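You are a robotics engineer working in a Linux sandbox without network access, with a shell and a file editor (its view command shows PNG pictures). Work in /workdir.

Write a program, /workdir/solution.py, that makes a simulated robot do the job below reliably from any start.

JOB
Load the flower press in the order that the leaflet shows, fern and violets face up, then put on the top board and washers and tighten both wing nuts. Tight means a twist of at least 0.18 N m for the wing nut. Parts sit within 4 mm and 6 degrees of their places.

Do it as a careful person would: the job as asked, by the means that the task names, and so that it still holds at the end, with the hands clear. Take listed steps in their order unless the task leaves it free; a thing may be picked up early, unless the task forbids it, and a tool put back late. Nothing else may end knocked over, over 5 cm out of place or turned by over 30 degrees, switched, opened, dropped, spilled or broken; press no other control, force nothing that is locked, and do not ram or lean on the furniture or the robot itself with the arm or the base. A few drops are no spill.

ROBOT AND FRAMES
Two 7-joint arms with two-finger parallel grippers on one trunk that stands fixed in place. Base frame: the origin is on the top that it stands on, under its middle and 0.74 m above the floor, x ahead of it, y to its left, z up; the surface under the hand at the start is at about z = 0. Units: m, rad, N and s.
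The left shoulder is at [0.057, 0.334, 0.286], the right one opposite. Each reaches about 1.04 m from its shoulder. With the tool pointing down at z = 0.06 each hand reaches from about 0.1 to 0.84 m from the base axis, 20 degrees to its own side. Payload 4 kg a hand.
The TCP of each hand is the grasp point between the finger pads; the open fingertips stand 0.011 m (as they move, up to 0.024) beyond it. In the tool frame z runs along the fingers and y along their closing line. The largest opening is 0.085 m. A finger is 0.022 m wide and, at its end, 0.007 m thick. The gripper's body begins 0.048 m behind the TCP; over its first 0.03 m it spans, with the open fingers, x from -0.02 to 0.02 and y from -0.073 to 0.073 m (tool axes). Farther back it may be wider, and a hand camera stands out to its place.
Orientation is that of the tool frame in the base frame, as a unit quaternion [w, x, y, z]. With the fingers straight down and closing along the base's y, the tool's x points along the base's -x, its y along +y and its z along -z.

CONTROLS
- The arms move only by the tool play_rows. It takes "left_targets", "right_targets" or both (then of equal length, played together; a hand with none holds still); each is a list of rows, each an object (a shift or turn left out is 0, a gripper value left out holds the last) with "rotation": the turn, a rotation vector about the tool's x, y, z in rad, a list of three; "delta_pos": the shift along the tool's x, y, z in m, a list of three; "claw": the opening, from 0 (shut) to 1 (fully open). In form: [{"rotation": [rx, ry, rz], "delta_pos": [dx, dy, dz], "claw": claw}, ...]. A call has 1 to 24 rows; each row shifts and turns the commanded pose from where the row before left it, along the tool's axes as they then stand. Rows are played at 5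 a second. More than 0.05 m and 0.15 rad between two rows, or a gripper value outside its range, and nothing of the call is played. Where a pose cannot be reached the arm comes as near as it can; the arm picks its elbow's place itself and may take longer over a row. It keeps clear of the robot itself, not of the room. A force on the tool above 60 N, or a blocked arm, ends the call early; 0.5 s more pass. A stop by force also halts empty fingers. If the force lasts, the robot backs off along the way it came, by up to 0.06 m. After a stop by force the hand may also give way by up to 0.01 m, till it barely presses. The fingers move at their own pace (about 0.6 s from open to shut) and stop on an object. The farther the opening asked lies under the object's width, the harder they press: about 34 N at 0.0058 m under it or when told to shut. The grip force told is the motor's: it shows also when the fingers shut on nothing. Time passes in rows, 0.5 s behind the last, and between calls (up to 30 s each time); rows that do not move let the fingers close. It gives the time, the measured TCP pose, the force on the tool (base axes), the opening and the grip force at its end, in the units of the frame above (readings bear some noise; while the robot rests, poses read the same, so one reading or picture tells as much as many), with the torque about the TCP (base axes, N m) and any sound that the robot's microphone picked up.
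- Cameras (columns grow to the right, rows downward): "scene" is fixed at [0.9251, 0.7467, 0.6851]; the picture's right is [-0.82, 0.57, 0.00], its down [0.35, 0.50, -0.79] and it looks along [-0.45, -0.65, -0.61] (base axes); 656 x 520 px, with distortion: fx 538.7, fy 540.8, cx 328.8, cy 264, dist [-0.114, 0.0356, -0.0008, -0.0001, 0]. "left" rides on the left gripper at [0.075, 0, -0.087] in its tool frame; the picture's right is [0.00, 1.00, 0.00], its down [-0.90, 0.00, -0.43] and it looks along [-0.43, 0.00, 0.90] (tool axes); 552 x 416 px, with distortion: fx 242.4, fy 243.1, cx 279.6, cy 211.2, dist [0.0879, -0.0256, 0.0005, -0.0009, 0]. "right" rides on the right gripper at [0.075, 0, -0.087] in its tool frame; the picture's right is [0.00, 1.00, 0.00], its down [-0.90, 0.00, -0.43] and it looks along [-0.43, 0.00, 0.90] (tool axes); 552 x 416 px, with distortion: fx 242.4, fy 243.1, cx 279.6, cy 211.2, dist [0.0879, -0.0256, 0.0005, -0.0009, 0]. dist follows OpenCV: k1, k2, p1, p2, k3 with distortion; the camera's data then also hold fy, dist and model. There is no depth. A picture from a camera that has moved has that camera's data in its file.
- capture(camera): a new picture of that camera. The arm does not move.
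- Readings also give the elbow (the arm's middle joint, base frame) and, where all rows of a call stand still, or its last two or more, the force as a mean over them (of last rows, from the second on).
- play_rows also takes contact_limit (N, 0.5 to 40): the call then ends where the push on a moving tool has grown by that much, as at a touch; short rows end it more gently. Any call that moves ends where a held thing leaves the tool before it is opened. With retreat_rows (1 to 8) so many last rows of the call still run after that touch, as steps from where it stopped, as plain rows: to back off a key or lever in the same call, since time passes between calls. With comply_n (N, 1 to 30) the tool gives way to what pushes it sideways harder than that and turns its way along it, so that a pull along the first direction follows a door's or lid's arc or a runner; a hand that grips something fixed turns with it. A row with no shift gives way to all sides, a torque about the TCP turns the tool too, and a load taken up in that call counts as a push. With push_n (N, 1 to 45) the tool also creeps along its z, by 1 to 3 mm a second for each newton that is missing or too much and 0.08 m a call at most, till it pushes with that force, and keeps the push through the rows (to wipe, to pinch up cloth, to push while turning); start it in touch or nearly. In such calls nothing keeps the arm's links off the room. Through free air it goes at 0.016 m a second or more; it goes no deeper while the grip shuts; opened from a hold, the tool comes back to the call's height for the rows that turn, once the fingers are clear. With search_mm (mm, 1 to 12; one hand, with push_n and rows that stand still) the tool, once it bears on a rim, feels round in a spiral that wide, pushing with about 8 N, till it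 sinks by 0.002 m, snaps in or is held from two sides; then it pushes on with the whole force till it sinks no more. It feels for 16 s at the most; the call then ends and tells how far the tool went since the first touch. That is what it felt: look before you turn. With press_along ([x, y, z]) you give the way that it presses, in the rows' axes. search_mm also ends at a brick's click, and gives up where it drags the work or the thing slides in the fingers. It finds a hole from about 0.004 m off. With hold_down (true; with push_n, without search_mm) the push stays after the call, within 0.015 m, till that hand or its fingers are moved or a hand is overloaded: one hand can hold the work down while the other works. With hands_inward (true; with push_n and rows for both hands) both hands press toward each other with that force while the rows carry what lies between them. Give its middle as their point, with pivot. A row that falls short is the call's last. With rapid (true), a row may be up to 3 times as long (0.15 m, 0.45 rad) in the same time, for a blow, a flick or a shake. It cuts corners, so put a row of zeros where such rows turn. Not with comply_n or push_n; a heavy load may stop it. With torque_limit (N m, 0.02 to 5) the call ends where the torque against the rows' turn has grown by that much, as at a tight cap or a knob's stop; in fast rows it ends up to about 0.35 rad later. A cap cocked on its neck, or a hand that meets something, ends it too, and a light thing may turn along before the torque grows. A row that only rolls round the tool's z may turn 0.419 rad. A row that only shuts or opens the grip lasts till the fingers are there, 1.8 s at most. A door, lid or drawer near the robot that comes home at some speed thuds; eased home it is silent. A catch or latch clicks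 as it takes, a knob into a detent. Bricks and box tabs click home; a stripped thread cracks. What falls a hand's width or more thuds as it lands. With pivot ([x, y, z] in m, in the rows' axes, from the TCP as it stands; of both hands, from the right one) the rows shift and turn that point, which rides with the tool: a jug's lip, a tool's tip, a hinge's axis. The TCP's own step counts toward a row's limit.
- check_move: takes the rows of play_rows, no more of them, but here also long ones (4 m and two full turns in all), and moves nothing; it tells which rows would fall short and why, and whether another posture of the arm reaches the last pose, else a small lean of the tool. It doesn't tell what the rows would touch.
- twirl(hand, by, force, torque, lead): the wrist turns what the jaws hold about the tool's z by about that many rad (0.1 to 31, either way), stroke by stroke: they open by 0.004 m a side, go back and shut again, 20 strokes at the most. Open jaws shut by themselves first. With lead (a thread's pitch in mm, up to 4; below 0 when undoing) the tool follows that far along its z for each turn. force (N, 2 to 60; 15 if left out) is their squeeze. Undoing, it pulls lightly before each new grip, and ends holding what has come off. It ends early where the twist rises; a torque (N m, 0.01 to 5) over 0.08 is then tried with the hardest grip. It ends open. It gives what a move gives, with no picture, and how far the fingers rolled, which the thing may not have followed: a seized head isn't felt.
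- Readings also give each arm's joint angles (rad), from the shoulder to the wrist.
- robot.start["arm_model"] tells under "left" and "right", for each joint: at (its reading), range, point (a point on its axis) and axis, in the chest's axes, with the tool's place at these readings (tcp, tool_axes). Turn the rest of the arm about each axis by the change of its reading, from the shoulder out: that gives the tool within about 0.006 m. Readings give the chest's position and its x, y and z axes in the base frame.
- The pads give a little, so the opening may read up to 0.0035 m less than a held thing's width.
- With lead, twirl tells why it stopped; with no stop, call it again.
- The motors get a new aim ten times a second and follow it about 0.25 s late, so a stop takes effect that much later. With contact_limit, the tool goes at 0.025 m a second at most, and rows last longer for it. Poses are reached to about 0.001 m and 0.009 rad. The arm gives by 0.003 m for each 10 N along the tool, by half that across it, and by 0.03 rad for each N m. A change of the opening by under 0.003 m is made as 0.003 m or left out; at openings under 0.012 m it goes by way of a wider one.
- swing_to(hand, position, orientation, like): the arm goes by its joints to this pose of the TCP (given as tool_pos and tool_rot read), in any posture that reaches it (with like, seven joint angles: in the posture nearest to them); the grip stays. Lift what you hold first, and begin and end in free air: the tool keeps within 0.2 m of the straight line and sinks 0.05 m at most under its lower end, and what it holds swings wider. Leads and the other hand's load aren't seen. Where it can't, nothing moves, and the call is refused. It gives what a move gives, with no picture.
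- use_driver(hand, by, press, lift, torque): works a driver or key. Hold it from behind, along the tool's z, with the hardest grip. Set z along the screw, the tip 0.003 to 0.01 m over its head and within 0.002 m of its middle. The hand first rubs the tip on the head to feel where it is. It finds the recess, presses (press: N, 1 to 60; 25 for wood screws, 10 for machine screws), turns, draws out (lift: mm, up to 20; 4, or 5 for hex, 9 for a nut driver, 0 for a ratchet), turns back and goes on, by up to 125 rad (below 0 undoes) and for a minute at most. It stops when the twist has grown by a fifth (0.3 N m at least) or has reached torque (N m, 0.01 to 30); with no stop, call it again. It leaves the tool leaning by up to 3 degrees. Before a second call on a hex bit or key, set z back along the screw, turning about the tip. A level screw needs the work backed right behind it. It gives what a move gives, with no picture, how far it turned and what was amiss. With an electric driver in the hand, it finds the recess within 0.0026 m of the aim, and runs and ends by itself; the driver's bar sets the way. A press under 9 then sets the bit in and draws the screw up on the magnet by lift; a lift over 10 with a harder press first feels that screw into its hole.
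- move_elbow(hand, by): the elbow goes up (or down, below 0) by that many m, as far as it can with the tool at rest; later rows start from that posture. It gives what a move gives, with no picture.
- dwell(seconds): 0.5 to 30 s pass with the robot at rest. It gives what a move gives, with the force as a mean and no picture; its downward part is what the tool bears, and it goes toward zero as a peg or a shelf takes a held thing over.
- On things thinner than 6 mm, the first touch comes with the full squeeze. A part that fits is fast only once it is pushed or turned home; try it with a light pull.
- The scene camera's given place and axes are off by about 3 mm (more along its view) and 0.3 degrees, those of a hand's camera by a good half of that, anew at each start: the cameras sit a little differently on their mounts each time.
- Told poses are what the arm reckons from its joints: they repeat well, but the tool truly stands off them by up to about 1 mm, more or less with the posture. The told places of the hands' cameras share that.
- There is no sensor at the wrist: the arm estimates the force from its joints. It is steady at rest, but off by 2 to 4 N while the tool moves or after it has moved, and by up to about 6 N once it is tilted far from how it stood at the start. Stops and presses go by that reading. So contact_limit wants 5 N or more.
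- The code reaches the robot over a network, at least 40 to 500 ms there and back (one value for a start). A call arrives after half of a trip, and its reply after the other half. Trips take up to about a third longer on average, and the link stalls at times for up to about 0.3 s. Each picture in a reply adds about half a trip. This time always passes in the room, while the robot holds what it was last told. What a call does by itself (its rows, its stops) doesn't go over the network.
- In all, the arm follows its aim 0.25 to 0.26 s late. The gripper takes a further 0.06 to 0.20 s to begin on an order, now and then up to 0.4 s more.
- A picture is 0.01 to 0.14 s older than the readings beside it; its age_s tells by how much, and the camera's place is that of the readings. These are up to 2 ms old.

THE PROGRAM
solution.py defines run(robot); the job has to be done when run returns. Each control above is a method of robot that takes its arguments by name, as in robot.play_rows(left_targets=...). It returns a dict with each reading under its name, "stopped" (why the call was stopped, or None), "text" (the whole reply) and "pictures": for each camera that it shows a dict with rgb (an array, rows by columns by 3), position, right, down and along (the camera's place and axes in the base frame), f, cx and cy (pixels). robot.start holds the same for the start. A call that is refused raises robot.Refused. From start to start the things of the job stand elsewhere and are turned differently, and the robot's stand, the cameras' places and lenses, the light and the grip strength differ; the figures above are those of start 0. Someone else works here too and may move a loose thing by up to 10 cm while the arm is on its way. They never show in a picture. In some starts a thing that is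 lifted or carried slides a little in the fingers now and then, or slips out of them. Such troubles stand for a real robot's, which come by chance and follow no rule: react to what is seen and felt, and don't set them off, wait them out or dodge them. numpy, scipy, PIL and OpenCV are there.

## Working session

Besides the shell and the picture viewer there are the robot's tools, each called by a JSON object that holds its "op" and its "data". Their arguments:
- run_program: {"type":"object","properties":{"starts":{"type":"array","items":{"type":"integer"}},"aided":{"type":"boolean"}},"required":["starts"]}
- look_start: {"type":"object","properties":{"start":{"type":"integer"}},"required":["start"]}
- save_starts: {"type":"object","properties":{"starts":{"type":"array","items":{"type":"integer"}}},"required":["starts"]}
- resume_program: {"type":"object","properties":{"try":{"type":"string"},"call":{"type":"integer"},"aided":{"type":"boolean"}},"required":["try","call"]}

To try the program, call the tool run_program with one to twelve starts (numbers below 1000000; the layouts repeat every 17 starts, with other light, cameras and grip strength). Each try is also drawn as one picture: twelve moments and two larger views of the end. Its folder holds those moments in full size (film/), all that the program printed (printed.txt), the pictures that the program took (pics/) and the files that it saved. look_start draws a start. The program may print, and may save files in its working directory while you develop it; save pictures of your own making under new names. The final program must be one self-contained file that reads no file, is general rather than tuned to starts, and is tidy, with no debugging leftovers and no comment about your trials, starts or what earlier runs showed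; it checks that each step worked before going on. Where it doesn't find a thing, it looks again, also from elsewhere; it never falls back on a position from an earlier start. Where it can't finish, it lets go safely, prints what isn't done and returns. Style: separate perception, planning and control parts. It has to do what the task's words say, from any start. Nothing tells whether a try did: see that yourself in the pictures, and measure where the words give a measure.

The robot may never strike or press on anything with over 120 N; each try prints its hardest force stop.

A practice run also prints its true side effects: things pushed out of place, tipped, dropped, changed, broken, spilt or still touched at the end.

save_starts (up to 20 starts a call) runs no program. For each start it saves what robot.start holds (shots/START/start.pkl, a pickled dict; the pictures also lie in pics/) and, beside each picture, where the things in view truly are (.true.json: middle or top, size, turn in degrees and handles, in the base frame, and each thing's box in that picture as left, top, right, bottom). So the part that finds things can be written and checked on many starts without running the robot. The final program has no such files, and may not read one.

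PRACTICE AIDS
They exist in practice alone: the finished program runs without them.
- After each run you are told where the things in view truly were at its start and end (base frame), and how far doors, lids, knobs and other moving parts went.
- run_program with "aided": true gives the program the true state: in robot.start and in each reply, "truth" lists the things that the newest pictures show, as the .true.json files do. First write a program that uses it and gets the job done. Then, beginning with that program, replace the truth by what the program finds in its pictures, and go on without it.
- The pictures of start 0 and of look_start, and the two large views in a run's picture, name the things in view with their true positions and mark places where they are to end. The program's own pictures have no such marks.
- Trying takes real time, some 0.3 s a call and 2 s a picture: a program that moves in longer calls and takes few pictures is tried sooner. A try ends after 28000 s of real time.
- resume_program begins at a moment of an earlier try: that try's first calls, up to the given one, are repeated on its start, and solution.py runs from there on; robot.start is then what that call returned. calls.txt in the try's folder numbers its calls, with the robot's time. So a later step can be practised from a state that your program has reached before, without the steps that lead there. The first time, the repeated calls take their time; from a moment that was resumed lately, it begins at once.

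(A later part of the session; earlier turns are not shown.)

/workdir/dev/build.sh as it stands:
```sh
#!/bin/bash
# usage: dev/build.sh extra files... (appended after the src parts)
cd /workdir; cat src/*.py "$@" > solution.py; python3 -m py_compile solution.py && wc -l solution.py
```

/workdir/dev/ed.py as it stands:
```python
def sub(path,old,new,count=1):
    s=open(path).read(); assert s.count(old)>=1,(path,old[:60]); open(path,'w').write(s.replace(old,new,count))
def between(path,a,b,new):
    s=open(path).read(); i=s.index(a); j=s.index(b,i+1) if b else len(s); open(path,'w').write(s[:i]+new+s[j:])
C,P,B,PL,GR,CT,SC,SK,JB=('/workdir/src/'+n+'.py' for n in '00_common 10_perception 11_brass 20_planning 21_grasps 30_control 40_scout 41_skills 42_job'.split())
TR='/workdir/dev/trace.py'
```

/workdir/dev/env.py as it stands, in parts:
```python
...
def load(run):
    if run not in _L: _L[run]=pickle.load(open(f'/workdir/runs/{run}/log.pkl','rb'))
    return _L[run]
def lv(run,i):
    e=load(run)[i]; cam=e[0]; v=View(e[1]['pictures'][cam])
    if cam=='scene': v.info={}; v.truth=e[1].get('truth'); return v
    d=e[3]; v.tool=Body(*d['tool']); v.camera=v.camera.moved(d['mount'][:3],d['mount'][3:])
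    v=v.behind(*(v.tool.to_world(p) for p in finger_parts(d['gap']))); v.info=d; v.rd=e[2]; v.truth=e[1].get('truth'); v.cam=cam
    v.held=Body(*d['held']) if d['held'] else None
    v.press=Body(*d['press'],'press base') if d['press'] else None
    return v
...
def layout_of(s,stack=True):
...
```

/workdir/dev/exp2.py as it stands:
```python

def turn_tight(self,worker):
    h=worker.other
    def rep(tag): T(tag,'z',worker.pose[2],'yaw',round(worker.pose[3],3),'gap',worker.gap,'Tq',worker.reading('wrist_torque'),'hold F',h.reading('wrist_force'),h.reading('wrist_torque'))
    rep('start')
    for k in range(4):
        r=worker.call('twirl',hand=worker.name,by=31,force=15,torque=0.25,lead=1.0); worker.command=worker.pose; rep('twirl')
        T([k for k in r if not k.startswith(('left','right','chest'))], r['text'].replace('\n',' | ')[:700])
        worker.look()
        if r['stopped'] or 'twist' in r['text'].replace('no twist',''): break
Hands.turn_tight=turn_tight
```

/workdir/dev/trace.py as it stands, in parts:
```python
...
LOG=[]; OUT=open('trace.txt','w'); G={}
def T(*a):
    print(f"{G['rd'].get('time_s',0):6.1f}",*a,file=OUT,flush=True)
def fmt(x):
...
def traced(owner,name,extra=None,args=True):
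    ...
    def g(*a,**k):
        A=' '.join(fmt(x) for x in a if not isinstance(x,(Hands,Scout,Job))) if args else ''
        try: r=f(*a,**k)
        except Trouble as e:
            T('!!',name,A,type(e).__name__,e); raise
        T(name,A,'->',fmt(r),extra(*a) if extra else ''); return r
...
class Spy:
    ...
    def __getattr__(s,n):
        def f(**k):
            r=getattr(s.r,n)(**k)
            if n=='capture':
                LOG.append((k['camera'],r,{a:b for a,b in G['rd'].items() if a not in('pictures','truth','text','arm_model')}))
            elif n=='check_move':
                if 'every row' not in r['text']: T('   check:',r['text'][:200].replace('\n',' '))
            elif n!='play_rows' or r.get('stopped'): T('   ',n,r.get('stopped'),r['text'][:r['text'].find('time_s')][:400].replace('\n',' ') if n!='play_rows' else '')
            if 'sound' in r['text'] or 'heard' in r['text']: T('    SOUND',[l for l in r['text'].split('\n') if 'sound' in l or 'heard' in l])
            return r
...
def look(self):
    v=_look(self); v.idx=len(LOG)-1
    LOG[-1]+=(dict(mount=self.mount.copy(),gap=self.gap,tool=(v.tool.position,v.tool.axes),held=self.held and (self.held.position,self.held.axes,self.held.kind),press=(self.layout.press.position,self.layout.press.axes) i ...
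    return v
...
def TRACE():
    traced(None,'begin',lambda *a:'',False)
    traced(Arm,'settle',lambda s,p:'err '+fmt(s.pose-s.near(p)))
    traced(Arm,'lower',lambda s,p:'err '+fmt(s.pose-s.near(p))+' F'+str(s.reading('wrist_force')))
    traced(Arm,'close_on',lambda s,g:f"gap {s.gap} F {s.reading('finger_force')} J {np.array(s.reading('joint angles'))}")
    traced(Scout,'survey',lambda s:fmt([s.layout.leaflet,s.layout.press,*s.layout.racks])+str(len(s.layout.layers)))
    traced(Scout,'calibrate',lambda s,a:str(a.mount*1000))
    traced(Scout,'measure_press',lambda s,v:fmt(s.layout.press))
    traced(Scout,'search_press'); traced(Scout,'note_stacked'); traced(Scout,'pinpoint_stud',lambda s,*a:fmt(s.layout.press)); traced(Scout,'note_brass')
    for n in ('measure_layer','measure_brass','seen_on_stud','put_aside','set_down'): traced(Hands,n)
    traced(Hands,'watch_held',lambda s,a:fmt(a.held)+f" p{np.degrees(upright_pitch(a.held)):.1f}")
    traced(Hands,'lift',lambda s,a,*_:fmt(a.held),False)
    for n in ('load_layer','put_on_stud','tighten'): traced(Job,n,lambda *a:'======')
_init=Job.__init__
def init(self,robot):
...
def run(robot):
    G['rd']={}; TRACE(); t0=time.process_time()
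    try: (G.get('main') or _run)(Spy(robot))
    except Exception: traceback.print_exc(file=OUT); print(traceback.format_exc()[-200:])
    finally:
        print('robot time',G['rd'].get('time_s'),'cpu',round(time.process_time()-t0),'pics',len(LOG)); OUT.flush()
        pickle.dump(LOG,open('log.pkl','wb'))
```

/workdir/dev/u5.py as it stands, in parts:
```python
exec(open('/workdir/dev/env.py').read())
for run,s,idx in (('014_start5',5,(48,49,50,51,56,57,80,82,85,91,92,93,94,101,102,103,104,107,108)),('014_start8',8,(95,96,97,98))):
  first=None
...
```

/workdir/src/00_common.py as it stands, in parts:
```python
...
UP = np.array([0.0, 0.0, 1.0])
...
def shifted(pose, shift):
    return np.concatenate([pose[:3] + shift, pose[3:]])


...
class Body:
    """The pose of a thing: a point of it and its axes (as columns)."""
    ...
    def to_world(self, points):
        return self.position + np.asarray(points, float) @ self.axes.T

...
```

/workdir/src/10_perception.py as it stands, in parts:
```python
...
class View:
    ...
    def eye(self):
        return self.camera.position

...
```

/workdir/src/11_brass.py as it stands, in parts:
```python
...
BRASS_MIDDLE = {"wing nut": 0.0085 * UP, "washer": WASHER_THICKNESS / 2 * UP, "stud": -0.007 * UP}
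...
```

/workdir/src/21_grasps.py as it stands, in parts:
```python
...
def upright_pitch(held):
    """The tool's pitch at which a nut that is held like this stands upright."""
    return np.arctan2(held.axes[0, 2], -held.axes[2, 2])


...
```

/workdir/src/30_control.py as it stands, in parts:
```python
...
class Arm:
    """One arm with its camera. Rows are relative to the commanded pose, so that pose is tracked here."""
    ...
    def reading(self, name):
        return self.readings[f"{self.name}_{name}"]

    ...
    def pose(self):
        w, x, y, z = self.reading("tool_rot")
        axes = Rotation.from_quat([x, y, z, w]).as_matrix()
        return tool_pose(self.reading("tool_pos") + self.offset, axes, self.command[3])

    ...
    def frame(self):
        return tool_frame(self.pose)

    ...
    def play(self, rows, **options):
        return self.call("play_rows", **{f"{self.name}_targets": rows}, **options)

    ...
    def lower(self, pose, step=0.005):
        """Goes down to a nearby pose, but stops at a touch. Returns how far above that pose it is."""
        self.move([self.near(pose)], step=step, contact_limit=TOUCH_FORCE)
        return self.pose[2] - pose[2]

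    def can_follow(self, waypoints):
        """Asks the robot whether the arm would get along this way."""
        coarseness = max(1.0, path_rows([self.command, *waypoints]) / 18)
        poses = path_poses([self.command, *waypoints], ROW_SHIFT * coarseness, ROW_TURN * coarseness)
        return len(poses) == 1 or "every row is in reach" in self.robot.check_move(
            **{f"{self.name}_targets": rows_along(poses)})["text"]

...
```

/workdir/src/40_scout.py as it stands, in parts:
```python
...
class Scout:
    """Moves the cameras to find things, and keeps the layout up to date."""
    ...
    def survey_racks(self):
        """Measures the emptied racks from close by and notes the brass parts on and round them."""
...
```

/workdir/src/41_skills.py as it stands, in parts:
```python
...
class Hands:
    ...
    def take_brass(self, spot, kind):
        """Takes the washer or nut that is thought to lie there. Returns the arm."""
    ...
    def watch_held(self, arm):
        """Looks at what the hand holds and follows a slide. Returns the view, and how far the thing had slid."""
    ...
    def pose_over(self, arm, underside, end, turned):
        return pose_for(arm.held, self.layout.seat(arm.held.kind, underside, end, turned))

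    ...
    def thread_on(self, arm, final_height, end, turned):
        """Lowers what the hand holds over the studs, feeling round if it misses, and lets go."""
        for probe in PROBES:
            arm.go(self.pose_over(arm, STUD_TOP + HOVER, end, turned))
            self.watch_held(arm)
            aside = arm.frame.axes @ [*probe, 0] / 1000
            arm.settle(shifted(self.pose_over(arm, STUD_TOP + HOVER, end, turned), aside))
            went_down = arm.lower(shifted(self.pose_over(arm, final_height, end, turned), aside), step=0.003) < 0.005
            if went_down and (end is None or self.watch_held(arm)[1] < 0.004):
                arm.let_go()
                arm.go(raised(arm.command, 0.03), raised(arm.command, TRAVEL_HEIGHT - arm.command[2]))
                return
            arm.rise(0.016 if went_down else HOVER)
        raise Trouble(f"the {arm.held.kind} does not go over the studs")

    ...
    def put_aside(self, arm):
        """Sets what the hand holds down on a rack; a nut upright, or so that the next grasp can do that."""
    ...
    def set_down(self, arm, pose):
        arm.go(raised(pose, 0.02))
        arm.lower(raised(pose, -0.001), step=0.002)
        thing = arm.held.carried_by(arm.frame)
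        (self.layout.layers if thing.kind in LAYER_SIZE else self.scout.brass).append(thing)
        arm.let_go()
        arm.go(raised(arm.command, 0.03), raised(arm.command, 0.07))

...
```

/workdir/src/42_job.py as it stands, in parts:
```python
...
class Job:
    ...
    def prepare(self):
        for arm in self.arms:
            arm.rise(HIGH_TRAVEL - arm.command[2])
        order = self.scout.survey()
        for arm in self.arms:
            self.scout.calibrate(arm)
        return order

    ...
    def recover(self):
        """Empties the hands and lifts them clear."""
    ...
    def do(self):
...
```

```bash
cd /workdir && cat > /tmp/e2.py <<'E'
exec(open('/workdir/dev/ed.py').read())
sub(CT,"    def can_follow(self, waypoints):",'''    def feel_round(self):
        """Presses down lightly and searches in a spiral till what the hand holds sinks in."""
        self.play([{}, {}], push_n=4, search_mm=5, press_along=(-UP @ self.frame.axes).tolist())
        self.command = self.pose

    def can_follow(self, waypoints):''')
sub(SK,"""            went_down = arm.lower(shifted(self.pose_over(arm, final_height, end, turned), aside), step=0.003) < 0.005
""","""            goal = shifted(self.pose_over(arm, final_height, end, turned), aside)
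            if arm.lower(goal, step=0.003) > 0.005 and end is not None:
                arm.feel_round()
            went_down = arm.pose[2] - goal[2] < 0.005
""")
sub(TR,"""            elif n!='play_rows' or r.get('stopped'): T('   ',n,r.get('stopped'),r['text'][:r['text'].find('time_s')][:400].replace('\\n',' ') if n!='play_rows' else '')""",
"""            elif n!='play_rows' or 'search_mm' in k: T('   ',n,r.get('stopped'),r['text'][:r['text'].find('time_s')][:500].replace('\\n',' '))
            elif r.get('stopped') and 'as much as was asked' not in r['stopped']: T('    stop',r['stopped'][:150])
            G['calls']=G.get('calls',0)+1""")
sub(TR,"    traced(Arm,'close_on',","    traced(Arm,'feel_round',lambda s:fmt(s.pose)+' F'+str(s.reading('wrist_force')))\n    traced(Arm,'close_on',")
sub(TR,"_init=Job.__init__","""def plain(x):
    if isinstance(x,Body): return ('B',x.position.tolist(),x.axes.tolist(),x.kind,float(x.score))
    if isinstance(x,np.ndarray): return ('A',x.tolist())
    if isinstance(x,list): return [plain(i) for i in x]
    return x
def unplain(x):
    if isinstance(x,tuple): return Body(np.array(x[1]),np.array(x[2]),x[3],x[4]) if x[0]=='B' else np.array(x[1])
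    if isinstance(x,list): return [unplain(i) for i in x]
    return x
def state(job):
    return dict(layout={k:plain(v) for k,v in vars(job.layout).items()},brass=plain(job.scout.brass),
                arms=[{k:plain(getattr(a,k)) for k in ('offset','command','mount','held','parked')} for a in job.arms])
def restore(job,s):
    for k,v in s['layout'].items(): setattr(job.layout,k,unplain(v))
    job.scout.brass=unplain(s['brass'])
    for a,d in zip(job.arms,s['arms']):
        for k,v in d.items(): setattr(a,k,unplain(v))
STATES={}
_persist=Job.persist
def persist(self,step,*a):
    STATES[G.get('calls',0)]=state(self); T('@call',G.get('calls',0),step.__name__,*a); return _persist(self,step,*a)
Job.persist=persist
_init=Job.__init__""")
sub(TR,"        pickle.dump(LOG,open('log.pkl','wb'))","        pickle.dump(LOG,open('log.pkl','wb')); pickle.dump(STATES,open('states.pkl','wb'))")
E
python3 /tmp/e2.py
python3 - <<'E'
exec(open('/workdir/dev/env.py').read())
def plain(x):
    if isinstance(x,Body): return ('B',x.position.tolist(),x.axes.tolist(),x.kind,float(x.score))
    if isinstance(x,np.ndarray): return ('A',x.tolist())
    if isinstance(x,list): return [plain(i) for i in x]
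    return x
L=layout_of(5); L.press=lv('014_start5',38).press
m={}
for e in load('014_start5'):
    if e[0]!='scene': m[e[0]]=e[3]['mount']
s=dict(layout={k:plain(v) for k,v in vars(L).items()},brass=[],arms=[dict(mount=plain(m[n]),parked=n=='right') for n in ('left','right')])
open('/workdir/dev/state.py','w').write('\nSTATE='+repr(s)+'\n')
E
cat > dev/exp3.py <<'E'

_free=free_spots
def main_right(robot):
    global free_spots
    free_spots=lambda layout,others,across=None,height=0.0:[s for s in [(rack.to_world([-0.09,y,0]),rack.yaw) for rack in layout.racks for y in (-0.125,-0.06,0,0.06,0.125)] if all(np.linalg.norm(s[0]-p)>0.055 for p in others)]
    job=Job(robot); job.prepare(); job.scout.survey_racks(); hands=job.hands
    for spot in [b for b in job.scout.brass if b.kind=='wing nut' and b.score>0.8]:
        try:
            for k in range(4):
                arm=hands.take_brass(spot,'wing nut'); p=upright_pitch(arm.held)
                print('took',np.round(spot.position*1000),'pitch',round(np.degrees(p)))
                hands.put_aside(arm); spot=job.scout.brass[-1]
                if abs(p)<0.4: break
        except Trouble as e:
            print('T',e); job.recover()
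def main_resume(robot):
    job=Job(robot); restore(job,STATE)
    offs=iter([(2,1.5),(-2,-1),(1.5,-1.5),(-2,0.5)]+[(0,0)]*20)
    pin=Scout.pinpoint_stud
    def p2(s,*a):
        r=pin(s,*a); s.layout.press.position=s.layout.press.position+np.array([*next(offs),0])/1000; return r
    Scout.pinpoint_stud=p2
    job.prepare=lambda:[]
    job.do()
G['main']=lambda robot:(main_resume if robot.start['time_s']>1 else main_right)(robot)
E
python3 dev/lint.py; dev/build.sh dev/trace.py dev/exp2.py dev/state.py dev/exp3.py
```

```text
undefined set()
unused {'ROW_ROLL', 'THREAD_PITCH'}
unknown attrs {'turn_tight'}
long lines 17
2176 solution.py
```

{"op": "run_program", "data": {"starts": [3,8,2,9], "aided": true}}

```text
start 3: the program ran to its end; ended at 84 s after 51 calls; force stops 0; side effects: none; picture: runs/015_start3/film.png
truly, at the start (base frame, m): press base middle [0.45, -0.02, 0.032], turned 90.0 degrees; vent card middle [0.598, -0.289, 0.016], turned 80.0 degrees; fern blotter middle [0.431, 0.245, 0.015], turned 96.0 degrees; cover blotter middle [0.437, -0.26, 0.015], turned 80.0 degrees; vent card middle [0.356, -0.246, 0.016], turned 80.0 degrees; violet blotter middle [0.518, -0.274, 0.015], turned 80.0 degrees; cover blotter middle [0.595, 0.263, 0.015], turned 96.0 degrees; vent card middle [0.513, 0.254, 0.016], turned 96.0 degrees; top board middle [0.35, 0.237, 0.02], turned 96.0 degrees; washer middle [0.414, -0.392, 0.015], turned 80.0 degrees; washer middle [0.418, 0.379, 0.015], turned 96.0 degrees; wing nut middle [0.515, -0.401, 0.013], turned 78.0 degrees; wing nut middle [0.497, 0.387, 0.016], turned -174.0 degrees; right sheet rack middle [0.469, 0.276, 0.009], turned 96.0 degrees; left sheet rack middle [0.473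, -0.293, 0.009], turned 80.0 degrees; flower press leaflet middle [0.17, -0.014, 0.133], turned 92.0 degrees
truly, at the end (base frame, m): press base middle [0.45, -0.02, 0.032], turned 90.0 degrees; vent card middle [0.596, -0.289, 0.016], turned 80.0 degrees; fern blotter middle [0.431, 0.245, 0.015], turned 96.0 degrees; cover blotter middle [0.435, -0.26, 0.015], turned 80.0 degrees; vent card middle [0.354, -0.245, 0.016], turned 80.0 degrees; violet blotter middle [0.516, -0.275, 0.015], turned 80.0 degrees; cover blotter middle [0.595, 0.263, 0.015], turned 96.0 degrees; vent card middle [0.513, 0.254, 0.016], turned 96.0 degrees; top board middle [0.35, 0.237, 0.02], turned 96.0 degrees; washer middle [0.412, -0.392, 0.015], turned 80.0 degrees; washer middle [0.418, 0.379, 0.015], turned 96.0 degrees; wing nut middle [0.52, -0.385, 0.012], turned 137.0 degrees; wing nut middle [0.497, 0.387, 0.016], turned -174.0 degrees; left sheet rack middle [0.47, -0.293, 0.009], turned 80.0 degrees
T the fingers did not shut on it squarely
robot time 84.3 cpu 7 pics 11

start 8: the program ran to its end; ended at 164 s after 126 calls; force stops 0; side effects: none; picture: runs/015_start8/film.png
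truly, at the start (base frame, m): press base middle [0.426, -0.018, 0.032], turned 110.0 degrees; vent card middle [0.374, -0.245, 0.016], turned 45.0 degrees; fern blotter middle [0.604, 0.223, 0.015], turned 40.0 degrees; cover blotter middle [0.258, -0.129, 0.015], turned 45.0 degrees; vent card middle [0.2, -0.071, 0.016], turned 45.0 degrees; violet blotter middle [0.316, -0.187, 0.015], turned 45.0 degrees; cover blotter middle [0.71, 0.097, 0.015], turned 40.0 degrees; vent card middle [0.657, 0.16, 0.016], turned 40.0 degrees; top board middle [0.552, 0.286, 0.02], turned 40.0 degrees; washer middle [0.164, -0.225, 0.015], turned 45.0 degrees; washer middle [0.707, 0.308, 0.015], turned 40.0 degrees; wing nut middle [0.215, -0.327, 0.007], turned -93.0 degrees; wing nut middle [0.759, 0.247, 0.016], turned 130.0 degrees; flower press leaflet middle [0.274, 0.24, 0.133], turned 45.0 degrees; left sheet rack middle [0.269, -0.177, 0.009], turned 45.0 degrees; right sheet rack middle [0.651, 0.208, 0.009], turned 40.0 degrees
truly, at the end (base frame, m): press base middle [0.426, -0.018, 0.032], turned 110.0 degrees; vent card middle [0.375, -0.242, 0.016], turned 46.0 degrees; fern blotter middle [0.604, 0.223, 0.015], turned 40.0 degrees; cover blotter middle [0.258, -0.127, 0.015], turned 46.0 degrees; vent card middle [0.199, -0.07, 0.016], turned 46.0 degrees; violet blotter middle [0.317, -0.184, 0.015], turned 46.0 degrees; cover blotter middle [0.71, 0.097, 0.015], turned 40.0 degrees; vent card middle [0.657, 0.16, 0.016], turned 40.0 degrees; top board middle [0.552, 0.286, 0.02], turned 40.0 degrees; washer middle [0.165, -0.223, 0.015], turned 46.0 degrees; washer middle [0.707, 0.308, 0.015], turned 40.0 degrees; wing nut middle [0.305, -0.322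, 0.013], turned 1.0 degrees; wing nut middle [0.64, 0.362, 0.016], turned 130.0 degrees; right sheet rack middle [0.651, 0.208, 0.009], turned 40.0 degrees
took [ 216. -325.    4.] pitch 116
T the fingers did not shut on it squarely
T no brass part lies where one was expected
took [760. 247.   4.] pitch 0
T no brass part lies where one was expected
robot time 164.2 cpu 16 pics 26

start 2: the program ran to its end; ended at 161 s after 114 calls; force stops 0; side effects: none; picture: runs/015_start2/film.png
truly, at the start (base frame, m): press base middle [0.403, 0.021, 0.032], turned 135.0 degrees; vent card middle [0.671, -0.053, 0.016], turned 132.0 degrees; fern blotter middle [0.225, 0.178, 0.015], turned 135.0 degrees; cover blotter middle [0.549, -0.163, 0.015], turned 132.0 degrees; vent card middle [0.488, -0.217, 0.016], turned 132.0 degrees; violet blotter middle [0.61, -0.108, 0.015], turned 132.0 degrees; cover blotter middle [0.34, 0.295, 0.015], turned 135.0 degrees; vent card middle [0.282, 0.236, 0.016], turned 135.0 degrees; top board middle [0.167, 0.119, 0.02], turned 135.0 degrees; washer middle [0.639, -0.261, 0.015], turned 132.0 degrees; washer middle [0.13, 0.272, 0.015], turned 135.0 degrees; wing nut middle [0.703, -0.243, 0.007], turned -84.0 degrees; wing nut middle [0.026, 0.235, 0.007], turned -76.0 degrees; flower press leaflet middle [0.259, -0.231, 0.133], turned 133.0 degrees; left sheet rack middle [0.597, -0.154, 0.009], turned 132.0 degrees; right sheet rack middle [0.235, 0.225, 0.009], turned 135.0 degrees
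truly, at the end (base frame, m): press base middle [0.403, 0.021, 0.032], turned 135.0 degrees; vent card middle [0.675, -0.056, 0.016], turned 132.0 degrees; fern blotter middle [0.225, 0.178, 0.015], turned 135.0 degrees; cover blotter middle [0.554, -0.168, 0.015], turned 131.0 degrees; vent card middle [0.489, -0.219, 0.016], turned 133.0 degrees; violet blotter middle [0.616, -0.114, 0.015], turned 131.0 degrees; cover blotter middle [0.34, 0.295, 0.015], turned 135.0 degrees; vent card middle [0.282, 0.236, 0.016], turned 135.0 degrees; top board middle [0.167, 0.119, 0.02], turned 135.0 degrees; washer middle [0.642, -0.264, 0.015], turned 132.0 degrees; washer middle [0.13, 0.272, 0.015], turned 135.0 degrees; wing nut middle [0.716, -0.239, 0.007], turned -101.0 degrees; wing nut middle [0.567, -0.307, 0.016], turned 90.0 degrees; left sheet rack middle [0.6, -0.156, 0.009], turned 132.0 degrees; moisture meter middle [-0.013, 0.719, 0.17], turned -45.0 degrees; copper watering jug middle [0.093, 0.915, 0.223], turned 155.0 degrees
took [ 29. 238.   4.] pitch 48
took [ 564. -306.    8.] pitch 0
T the fingers did not shut on it squarely
robot time 160.5 cpu 13 pics 21

start 9: the program ran to its end; ended at 130 s after 93 calls; force stops 0; side effects: none; picture: runs/015_start9/film.png
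truly, at the start (base frame, m): press base middle [0.45, 0.08, 0.032], turned 90.0 degrees; vent card middle [0.596, -0.163, 0.016], turned 88.0 degrees; fern blotter middle [0.439, 0.325, 0.015], turned 93.0 degrees; cover blotter middle [0.432, -0.158, 0.015], turned 88.0 degrees; vent card middle [0.35, -0.156, 0.016], turned 88.0 degrees; violet blotter middle [0.514, -0.161, 0.015], turned 88.0 degrees; cover blotter middle [0.602, 0.335, 0.015], turned 93.0 degrees; vent card middle [0.52, 0.33, 0.016], turned 93.0 degrees; top board middle [0.357, 0.32, 0.02], turned 93.0 degrees; washer middle [0.429, -0.292, 0.015], turned 88.0 degrees; washer middle [0.432, 0.459, 0.015], turned 93.0 degrees; wing nut middle [0.469, -0.33, 0.007], turned -115.0 degrees; wing nut middle [0.39, 0.48, 0.008], turned -9.0 degrees; left sheet rack middle [0.472, -0.186, 0.009], turned 88.0 degrees; right sheet rack middle [0.478, 0.354, 0.009], turned 93.0 degrees; flower press leaflet middle [0.183, 0.013, 0.133], turned 95.0 degrees
truly, at the end (base frame, m): press base middle [0.45, 0.08, 0.032], turned 90.0 degrees; vent card middle [0.596, -0.163, 0.016], turned 88.0 degrees; fern blotter middle [0.438, 0.325, 0.015], turned 93.0 degrees; cover blotter middle [0.432, -0.158, 0.015], turned 88.0 degrees; vent card middle [0.35, -0.156, 0.016], turned 88.0 degrees; violet blotter middle [0.514, -0.161, 0.015], turned 88.0 degrees; cover blotter middle [0.602, 0.335, 0.015], turned 93.0 degrees; vent card middle [0.52, 0.33, 0.016], turned 93.0 degrees; top board middle [0.357, 0.32, 0.02], turned 93.0 degrees; washer middle [0.429, -0.292, 0.015], turned 88.0 degrees; washer middle [0.432, 0.459, 0.015], turned 93.0 degrees; wing nut middle [0.469, -0.33, 0.007], turned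 -115.0 degrees; wing nut middle [0.531, -0.277, 0.016], turned 29.0 degrees; left sheet rack middle [0.472, -0.185, 0.009], turned 88.0 degrees; flower press leaflet middle [0.183, 0.013, 0.133], turned 95.0 degrees
took [391. 482.   4.] pitch 61
took [ 531. -279.   10.] pitch 0
robot time 129.6 cpu 9 pics 17
```

```bash
cd /workdir && for s in 3 8 2 9; do echo "== $s"; grep -v "settle\|calibrate\|survey" runs/015_start$s/trace.txt | awk '/note_brass/{f=1} f' | cut -c1-230; done
```

```text
== 3
  48.9 note_brass V5 -> (<washer [263.7 644.6  11.2] y0.0 t0.0 s0.57>,<wing nut [224.3 626.6   3.5] y0.0 t0.0 s0.44>,<washer [265.3 622.3  11.2] y0.0 t0.0 s0.47>,<washer [298.6 581.8  11.2] y0.0 t0.0 s0.46>,<washer [258.2 588.4  1
  54.0 begin  -> Opt(right [ 483.3 -312.7  254.6][240.   11.5   0. ] c2) 
  54.0 note_brass V6 -> (<washer [ 472.5 -183.    11.2] y0.0 t0.0 s0.61>,<washer [ 432.8 -174.7   11.2] y0.0 t0.0 s0.61>,<washer [ 441.1 -344.3   11.2] y0.0 t0.0 s0.65>,<wing nut [ 516.5 -402.8    3.5] y0.0 t0.0 s1.00>,<washer [ 4
  57.1 begin  -> Opt(right [ 448.9 -421.    97. ][195.   0.   0.] c0) 
  59.5 measure_brass right <wing nut [ 516.5 -402.8    3.5] y0.0 t0.0 s1.00> [ 516.5 -402.8   92. ][195.   0.   0.] -> <wing nut [ 507.1 -398.8   13.8] y77.0 t94.6 s0.91> 
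  63.5 begin  -> Opt(right [ 500.5 -397.2  127.3][167. -30.  -0.] c6) 
  65.2 measure_brass right <wing nut [ 507.1 -398.8   13.8] y77.0 t94.6 s0.91> [ 557.1 -410.3   87.9][167. -30.  -0.] -> <wing nut [ 508.4 -399.5   13. ] y78.0 t86.8 s0.88> 
  70.9 lower right [ 529.4 -404.    34.6][168. -30.  -0.] -> -0.0008 err [ 0.3  0.1 -0.8][-0.2 -0.2 -0.1] F[-0.7, -0.9, 1.2]
  73.4 lower right [ 529.4 -404.    26.3][168. -30.  -0.] -> 0.0025 err [ 1.1 -0.1  2.5][ 0.2  0.2 -0.3] F[-2.4, -0.4, 2.5]
  83.4 !! close_on right Grasp([ 529.4 -404.    31.6][168. -30.  -0.] feel=True c0) Trouble the fingers did not shut on it squarely
  83.4 !! lift  Trouble the fingers did not shut on it squarely
== 8
  42.6 note_brass V5 -> (<washer [ 387.4 -143.3   11.2] y0.0 t0.0 s0.67>,<wing nut [ 215.9 -324.9    3.5] y0.0 t0.0 s1.00>,<washer [328.5 -83.6  11.2] y0.0 t0.0 s1.00>,<washer [299.5 -56.1  11.2] y0.0 t0.0 s0.93>,<washer [ 213.9 -
  51.1 begin  -> Opt(left [657.4 252.3 254.8][150.   25.2   0. ] c3) 
  51.1 note_brass V6 -> (<washer [784.9 137.3  11.2] y0.0 t0.0 s0.65>,<wing nut [759.9 162.6   3.5] y0.0 t0.0 s1.00>,<wing nut [760.1 246.9   3.5] y0.0 t0.0 s1.00>,<washer [633.7  59.3  11.2] y0.0 t0.0 s0.43>,<washer [708.1 309.1 
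  56.0 begin  -> Opt(left [ 250.9 -264.3   97. ][60.  0.  0.] c0) 
  57.4 measure_brass left <wing nut [ 215.9 -324.9    3.5] y0.0 t0.0 s1.00> [ 215.9 -324.9   92. ][60.  0.  0.] -> <wing nut [ 225.  -327.5    7.4] y-92.7 t92.3 s0.92> 
  67.3 begin  -> Opt(right [ 308.8 -338.    85. ][  2.9  29.5 -11.2] c173) 
  68.7 measure_brass right <wing nut [ 225.  -327.5    7.4] y-92.7 t92.3 s0.92> [ 245.5 -340.2   85. ][  2.9  29.5 -11.2] -> <wing nut [ 224.2 -328.4    7. ] y-94.3 t86.0 s0.89> 
  75.8 lower right [ 212.7 -330.2   32.5][  1.3  29.5 -11.2] -> 0.0007 err [ 0.  -0.2  0.7][ 0.1  0.1 -0.2] F[0.4, 0.7, 1.2]
  78.1 lower right [ 212.7 -330.2   24.2][  1.3  29.5 -11.2] -> 0.0038 err [ 0.2 -0.1  3.8][-0.2 -0.1  0.5] F[0.8, 0.0, 2.0]
  83.0 close_on right Grasp([ 212.7 -330.2   29.5][  1.3  29.5 -11.2] feel=True c144) -> None gap 0.0359 F 24.8 J [ 0.5  0.9  0.9  2.3 -0.8  1.  -2. ]
  84.0 lift  -> None <wing nut [-21.3   0.1  13.7] y-93.7 t64.1 s0.89>
  84.0 watch_held right -> (V11,0.0002) <wing nut [-21.4   0.3  13.6] y-93.8 t64.1 s0.89> p115.9
  84.0     move_elbow None 
  88.5 begin  -> Opt(right [ 289.9 -333.4   94.8][60.  25.9  0. ] c101) 
  92.2 lower right [ 289.9 -333.4   33.8][60.  25.9  0. ] -> 0.0018 err [-0.2  0.2  1.8][ 0.   0.1 -0.2] F[0.6, 0.1, 6.4]
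  95.4 set_down right [ 289.9 -333.4   34.8][60.  25.9  0. ] -> None 
  95.4 put_aside right -> None 
  96.9 begin  -> Opt(right [ 336.7 -251.2   90.1][60.  20.1  0. ] c14) 
  98.3 measure_brass right <wing nut [ 296.  -321.6   14. ] y-29.5 t89.9 s0.89> [ 302.9 -309.7   90.1][60.  20.1  0. ] -> <wing nut [ 297.7 -321.8   13. ] y-32.2 t83.8 s0.84> 
 101.4 begin  -> Opt(right [ 339.8 -282.6  102.1][57.8  0.  -9.8] c36) 
 102.9 measure_brass right <wing nut [ 297.7 -321.8   13. ] y-32.2 t83.8 s0.84> [ 301.8 -341.4   97.2][57.8  0.  -9.8] -> <wing nut [ 297.9 -322.6   15.6] y-29.1 t96.2 s0.89> 
 106.5 begin  -> Opt(right [ 309.4 -343.2  132. ][ 52.  -39.2 -13.9] c34) 
 107.9 measure_brass right <wing nut [ 297.9 -322.6   15.6] y-29.1 t96.2 s0.89> [ 276.9 -382.8   84.1][ 52.  -39.2 -13.9] -> <wing nut [ 295.9 -324.3   12.9] y-29.0 t83.1 s0.83> 
 112.5 lower right [ 288.1 -344.    37.8][ 52.9 -39.3 -12.6] -> 0.0002 err [0.  0.3 0.2][-0.1  0.1  0. ] F[-0.3, -0.7, 0.2]
 114.4 lower right [ 288.1 -344.    29.7][ 52.9 -39.3 -12.6] -> 0.0040 err [0.4 0.1 4. ][-0.1 -0.   0.1] F[0.4, -0.8, 2.0]
 122.0 !! close_on right Grasp([ 288.1 -344.    34.8][ 52.9 -39.3 -12.6] feel=True c17) Trouble the fingers did not shut on it squarely
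 122.0 !! lift  Trouble the fingers did not shut on it squarely
 130.0 begin  -> Opt(left [696.4 226.   88.1][135.   20.1   0. ] c14) 
 130.0 !! measure_brass left <wing nut [759.9 162.6   3.5] y0.0 t0.0 s1.00> [744.1 178.3  88.1][135.   20.1   0. ] NotThere no brass part lies where one was expected
 131.9     move_elbow None 
 136.2 begin  -> Opt(left [673.4 270.1  88.1][165.   20.1   0. ] c14) 
 137.8 measure_brass left <wing nut [760.1 246.9   3.5] y0.0 t0.0 s1.00> [738.6 252.7  88.1][165.   20.1   0. ] -> <wing nut [759.1 246.9   6. ] y-49.7 t0.0 s0.79> 
 141.0 begin  -> Opt(left [695.5 192.9  98.2][-139.7   10.    -0. ] c26) 
 142.5 measure_brass left <wing nut [759.1 246.9   6. ] y-49.7 t0.0 s0.79> [748.7 238.   98.2][-139.7   10.    -0. ] -> <wing nut [759.2 247.2   6. ] y130.6 t0.0 s0.79> 
 146.8 lower left [759.2 247.2  34.4][-139.4   -0.    -0. ] -> -0.0004 err [-0.4 -0.3 -0.4][ 0.  -0.   0.3] F[-0.6, 1.2, -3.0]
 149.0 close_on left Grasp([759.2 247.2  34.4][-139.4   -0.    -0. ] feel=False c0) -> None gap 0.0359 F 24.7 J [ 3.  -1.3  2.3  0.6  0.8  1.4 -1. ]
 150.2 lift  -> None <wing nut [ 0.3  0.1 27.7] y-90.0 t179.7 s0.79>
 150.2 watch_held left -> (V23,0.0010) <wing nut [-0.5  0.4 27.2] y-90.0 t179.4 s0.77> p-0.0
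 152.6 begin  -> Opt(left [639.9 362.7  93.5][220.  -0.   0.] c1) 
 156.2 lower left [639.9 362.7  32.5][220.  -0.   0.] -> 0.0010 err [-0.2 -0.3  1. ][ 0.1 -0.1 -0.1] F[-3.4, 0.8, 1.0]
 159.3 set_down left [639.9 362.7  33.5][220.  -0.   0.] -> None 
 159.3 put_aside left -> None 
 161.2 begin  -> Opt(left [715.9 488.6  88.1][240.   20.1   0. ] c14) 
 162.6 !! measure_brass left <wing nut [760.8 566.3   3.5] y0.0 t0.0 s0.81> [749.7 547.   88.1][240.   20.1   0. ] NotThere no brass part lies where one was expected
== 2
  42.9 note_brass V5 -> (<washer [296.2 366.9  11.2] y0.0 t0.0 s0.68>,<washer [267.1 338.2  11.2] y0.0 t0.0 s0.77>,<washer [127.9 272.5  11.2] y0.0 t0.0 s1.00>,<wing nut [ 29.4 237.7   3.5] y0.0 t0.0 s1.00>) 
  46.7 begin  -> Opt(right [ 639.1 -161.5  254.6][240.   11.5   0. ] c2) 
  46.7 note_brass V6 -> (<wing nut [ 702.3 -240.6    3.5] y0.0 t0.0 s1.00>,<washer [ 615.2 -210.2   11.2] y0.0 t0.0 s0.70>,<washer [ 638.2 -263.4   11.2] y0.0 t0.0 s1.00>,<washer [ 587.4 -237.1   11.2] y0.0 t0.0 s0.63>) 
  51.0 begin  -> Opt(right [ 92.8 174.2  88.1][315.   20.1   0. ] c14) 
  52.5 measure_brass right <wing nut [ 29.4 237.7   3.5] y0.0 t0.0 s1.00> [ 45.1 221.9  88.1][315.   20.1   0. ] -> <wing nut [ 34.2 238.    7. ] y-74.8 t87.5 s0.90> 
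  68.4 begin  -> Opt(left [ 20.  234.2 123.5][ 15.2 -40.   -0. ] c0) 
  70.1 measure_brass left <wing nut [ 34.2 238.    7. ] y-74.8 t87.5 s0.90> [-28.7 220.9  74.7][ 15.2 -40.   -0. ] -> <wing nut [ 33.6 237.5   7. ] y-76.7 t88.6 s0.89> 
  76.8 lower left [ 10.8 232.1  27.9][ 13.3 -40.    0. ] -> -0.0001 err [-0.3  0.2 -0.1][-0.4 -0.3 -0. ] F[0.9, -0.6, -1.4]
  78.8 lower left [ 10.8 232.1  19.7][ 13.3 -40.    0. ] -> 0.0037 err [-0.6 -0.1  3.7][-0.2 -0.2 -0.1] F[2.1, -1.6, -1.0]
  85.3 close_on left Grasp([ 10.8 232.1  24.9][ 13.3 -40.    0. ] feel=True c1) -> None gap 0.0359 F 22.9 J [ 2.3  0.9 -0.4  2.4  0.7  0.8 -0.5]
  86.4 lift  -> None <wing nut [-6.2  0.  28.5] y-90.6 t131.6 s0.89>
  86.4 watch_held left -> (V11,0.0007) <wing nut [-6.8  0.1 28.1] y-90.6 t131.6 s0.58> p48.4
  93.4 begin  -> Opt(left [ 547.7 -299.5   90.1][160.   48.4   0. ] c1) 
  97.7 lower left [ 547.7 -299.5   29.1][160.   48.4   0. ] -> 0.0028 err [ 1.1 -0.7  2.8][ 0.2  0.2 -0. ] F[-2.1, 0.5, 0.8]
 100.6 set_down left [ 547.7 -299.5   30.1][160.   48.4   0. ] -> None 
 100.6 put_aside left -> None 
 109.4 begin  -> Opt(right [ 514.8 -355.3  101.7][225.   0.   0.] c0) 
 110.6 measure_brass right <wing nut [ 564.3 -305.8    8.2] y70.9 t0.5 s0.58> [ 564.3 -305.8   96.7][225.   0.   0.] -> <wing nut [ 564.5 -307.2    6. ] y69.7 t0.0 s0.78> 
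 114.5 begin  -> Opt(right [ 498.8 -283.   104.4][159.7  -0.   -0. ] c0) 
 115.9 measure_brass right <wing nut [ 564.5 -307.2    6. ] y69.7 t0.0 s0.78> [ 564.5 -307.2   99.4][159.7  -0.   -0. ] -> <wing nut [ 564.3 -306.9    6. ] y70.3 t0.0 s0.75> 
 120.1 lower right [ 564.3 -306.9   34.4][160.3  -0.   -0. ] -> -0.0001 err [ 0.2 -0.6 -0.1][-0.2 -0.1 -0. ] F[-1.7, -1.5, 1.3]
 122.6 close_on right Grasp([ 564.3 -306.9   34.4][160.3  -0.   -0. ] feel=False c0) -> None gap 0.0359 F 22.9 J [ 0.3  0.8  0.4  1.6 -0.4  0.8 -0. ]
 123.5 lift  -> None <wing nut [-0.5 -0.  28.4] y-90.2 t179.9 s0.75>
 123.5 watch_held right -> (V16,0.0002) <wing nut [-0.6 -0.1 28.4] y-90.2 t179.4 s0.89> p-0.1
 125.2 begin  -> Opt(right [ 563.8 -305.2   94.7][180.   -0.1   0. ] c1) 
 128.8 lower right [ 563.8 -305.2   33.7][180.   -0.1   0. ] -> 0.0009 err [ 0.3 -0.3  0.9][-0.  -0.  -0.1] F[-2.5, -1.4, 3.3]
 131.4 set_down right [ 563.8 -305.2   34.7][180.   -0.1   0. ] -> None 
 131.4 put_aside right -> None 
 133.0 begin  -> Opt(right [ 641.7 -275.6   97. ][210.   0.   0.] c0) 
 135.0 measure_brass right <wing nut [ 702.3 -240.6    3.5] y0.0 t0.0 s1.00> [ 702.3 -240.6   92. ][210.   0.   0.] -> <wing nut [ 712.3 -241.7    7.1] y-84.3 t88.1 s0.90> 
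 141.0 begin  -> Opt(right [ 589.1 -254.2   68.5][174.3  49.   15. ] c37) 
 142.2 measure_brass right <wing nut [ 712.3 -241.7    7.1] y-84.3 t88.1 s0.90> [ 638.6 -257.8   68.5][174.3  49.   15. ] -> <wing nut [ 710.2 -241.3    9.2] y-77.9 t88.8 s0.86> 
 148.9 lower right [ 685.8 -247.8   30.2][-176.    49.5   10.7] -> 0.0005 err [0.1 0.1 0.5][-0.1  0.   0.2] F[0.1, 2.9, 0.3]
 150.9 lower right [ 685.8 -247.8   22.3][-176.    49.5   10.7] -> 0.0029 err [-0.6  0.9  2.9][0.1 0.3 0. ] F[-0.7, 2.7, 5.4]
 159.7 !! close_on right Grasp([ 685.8 -247.8   27.2][-176.    49.5   10.7] feel=True c51) Trouble the fingers did not shut on it squarely
 159.7 !! lift  Trouble the fingers did not shut on it squarely
== 9
  42.6 note_brass V5 -> (<washer [ 464.9 -340.2   11.2] y0.0 t0.0 s0.90>,<washer [ 473.9 -324.6   11.2] y0.0 t0.0 s1.00>,<washer [ 429.  -295.5   11.2] y0.0 t0.0 s1.00>,<washer [ 449.4 -241.6   11.2] y0.0 t0.0 s0.66>,<washer [ 410
  48.9 begin  -> Opt(left [473.6 431.7 254.6][270.   11.5   0. ] c2) 
  48.9 note_brass V6 -> (<wing nut [717.  527.6   3.5] y0.0 t0.0 s0.53>,<wing nut [391.3 482.2   3.5] y0.0 t0.0 s0.99>,<washer [431.8 460.2  11.2] y0.0 t0.0 s0.96>,<washer [618.4 415.9  11.2] y0.0 t0.0 s1.00>,<washer [580.6 414.5 
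  51.3 begin  -> Opt(left [426.3 421.6  97. ][300.   0.   0.] c0) 
  52.9 measure_brass left <wing nut [391.3 482.2   3.5] y0.0 t0.0 s0.99> [391.3 482.2  92. ][300.   0.   0.] -> <wing nut [392.3 490.3   6.1] y-8.3 t82.4 s0.90> 
  62.1 begin  -> Opt(left [396.4 519.8 121.3][ 81.7 -20.   -0. ] c53) 
  63.6 measure_brass left <wing nut [392.3 490.3   6.1] y-8.3 t82.4 s0.90> [387.2 456.4  92.7][ 81.7 -20.   -0. ] -> <wing nut [391.8 489.7   7.1] y-9.9 t80.9 s0.88> 
  70.6 lower left [389.3 476.5  34.6][ 80.1 -20.    0. ] -> -0.0005 err [-0.8  0.4 -0.5][-0.  -0.2  0.1] F[-0.2, -0.1, 0.3]
  72.9 lower left [389.3 476.5  26.1][ 80.1 -20.    0. ] -> 0.0039 err [-0.2 -0.   3.9][-0.  -0.2  0.1] F[-0.4, -1.1, 2.1]
  78.1 close_on left Grasp([389.3 476.5  31.6][ 80.1 -20.    0. ] feel=True c24) -> None gap 0.0359 F 33.4 J [-0.5  0.7 -0.5  2.3  1.4  0.6  0.5]
  79.2 lift  -> None <wing nut [-4.3 -0.1 27.5] y-91.4 t118.9 s0.88>
  79.2 watch_held left -> (V11,0.0005) <wing nut [-4.2  0.4 27.6] y-91.4 t118.9 s0.88> p61.1
  84.6 begin  -> Opt(left [ 526.9 -258.3   87.3][100.  60.   0.] c12) 
  88.5 lower left [ 526.9 -258.3   26.3][100.  60.   0.] -> 0.0008 err [0.6 0.5 0.8][ 0.1  0.1 -0.1] F[-0.7, -1.6, 4.2]
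  91.7 set_down left [ 526.9 -258.3   27.3][100.  60.   0.] -> None 
  91.7 put_aside left -> None 
  91.7     move_elbow None 
  98.0 begin  -> Opt(left [ 486.  -201.8   94.3][120.   20.1   0. ] c14) 
  99.5 measure_brass left <wing nut [ 530.9 -279.4    9.7] y13.9 t1.2 s0.88> [ 519.8 -260.2   94.3][120.   20.1   0. ] -> <wing nut [ 531.3 -279.2    6. ] y-169.4 t0.0 s0.67> 
  99.5    check: left hand would fall short: row 18 (row 18: joint 6, 7 at its end (1 is at the shoulder); short by 0.041 m and 0.14 rad; another posture of the arm reaches the last pose)
  99.5    check: left hand would fall short: row 10, 11, 12, 13, 14, 15, 16, 17, 18, 19 (row 10: joint 6, 7 at its end (1 is at the shoulder); short by 0.051 m and 0.157 rad; another posture of the arm reaches the las
  99.5    check: left hand would fall short: row 10, 11, 12, 13, 14, 15, 16, 17, 18, 19 (row 10: joint 6, 7 at its end (1 is at the shoulder); short by 0.051 m and 0.157 rad; another posture of the arm reaches the las
  99.5    check: left hand would fall short: row 18, 19 (row 18: joint 6, 7 at its end (1 is at the shoulder); short by 0.007 m and 0.035 rad; another posture of the arm reaches the last pose)
  99.5    check: left hand would fall short: row 18, 19 (row 18: joint 6, 7 at its end (1 is at the shoulder); short by 0.007 m and 0.035 rad; another posture of the arm reaches the last pose)
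  99.5    check: left hand would fall short: row 19 (row 19: joint 6, 7 at its end (1 is at the shoulder); short by 0.036 m and 0.14 rad; another posture of the arm reaches the last pose)
 110.5 begin  -> Opt(right [ 518.4 -210.4  104.4][100.6   0.   -0. ] c0) 
 112.1 measure_brass right <wing nut [ 531.3 -279.2    6. ] y-169.4 t0.0 s0.67> [ 531.3 -279.2   99.4][100.6   0.   -0. ] -> <wing nut [ 530.4 -281.5    6. ] y11.1 t0.0 s0.80> 
 117.6 lower right [ 530.4 -281.5   34.4][101.1   0.   -0. ] -> -0.0005 err [-0.  -0.5 -0.5][-0.   0.2 -0. ] F[0.9, -0.1, -0.8]
 119.8 close_on right Grasp([ 530.4 -281.5   34.4][101.1   0.   -0. ] feel=False c0) -> None gap 0.0359 F 33.6 J [ 0.4  0.8  0.4  1.8 -0.4  0.7 -1.1]
 120.8 lift  -> None <wing nut [-0.2  0.  28.4] y-89.9 t179.9 s0.80>
 120.8 watch_held right -> (V16,0.0008) <wing nut [ 0.5  0.3 28.8] y-89.9 t180.0 s0.90> p0.1
 122.9 begin  -> Opt(right [ 530.3 -279.5   95.1][120.    0.1   0. ] c1) 
 126.6 lower right [ 530.3 -279.5   34.1][120.    0.1   0. ] -> 0.0003 err [0.1 0.4 0.3][-0.1 -0.1  0.3] F[-0.4, -0.4, 0.2]
 129.6 set_down right [ 530.3 -279.5   35.1][120.    0.1   0. ] -> None 
 129.6 put_aside right -> None 
```

```bash
cd /workdir && cat > dev/exp4.py <<'E'

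def main_gym(robot):
    global nut_grasps
    job=Job(robot); job.prepare(); job.scout.survey_racks(); hands=job.hands
    play=Arm.play
    def play2(s,rows,**k):
        if rows==[{"claw":0.0}]: v=s.look(); T('  before',fmt(v),fmt(s.pose),s.gap,s.reading('wrist_force'))
        r=play(s,rows,**k)
        if rows==[{"claw":0.0}]: T('  shut',fmt(s.pose),s.gap,s.reading('finger_force'),s.reading('wrist_force'))
        if rows==[{},{}]:
            v=s.look(); T('  after',fmt(v),fmt(s.pose),s.gap,s.reading('finger_force'),s.reading('wrist_force'),[(t['centre'],t['yaw'],t['tilt']) for t in LOG[-1][1]['truth'] if t['name']=='wing nut' and np.linalg.norm(s.pose[:3]-t['centre'])<0.1])
        return r
    Arm.play=play2
    lying=[np.array(t['centre']) for t in robot.start['truth'] if t['name']=='wing nut' and t['tilt']>30]
    at=min(lying,key=lambda p:p[1])
    job.scout.brass[:]=[Body(at-BRASS_MIDDLE['wing nut'],np.eye(3),'wing nut')]
    ng=nut_grasps
    for want in (-30,-10,-20,0,-40,-30,-10,-20):
        def only(nut,layout):
            gs=ng(nut,layout); best=min(abs(np.degrees(g.pose[4])-want) for g in gs)
            return [g for g in gs if abs(np.degrees(g.pose[4])-want)<best+4]
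        nut_grasps=only; T('### want',want)
        try:
            arm=hands.take_brass(job.scout.brass[-1],'wing nut'); hands.watch_held(arm)
            print('ok',want,arm.gap,end='; ')
            hands.set_down(arm,G['gp'])
        except Trouble as e:
            print('T',want,str(e)[:25],end='; '); job.recover()
        t=[np.array(t['centre']) for t in LOG[-1][1]['truth'] if t['name']=='wing nut']; at=min(t,key=lambda p:np.linalg.norm(p-at)) if t and min(np.linalg.norm(p-at) for p in t)<0.12 else at
        job.scout.brass[:]=[Body(at*[1,1,0]+[0,0,0.003],np.eye(3),'wing nut')]
_co=Arm.close_on
def co(s,g):
    G['gp']=g.pose; return _co(s,g)
Arm.close_on=co
G['main']=main_gym
E
dev/build.sh dev/trace.py dev/exp2.py dev/exp4.py
```

```text
2184 solution.py
```

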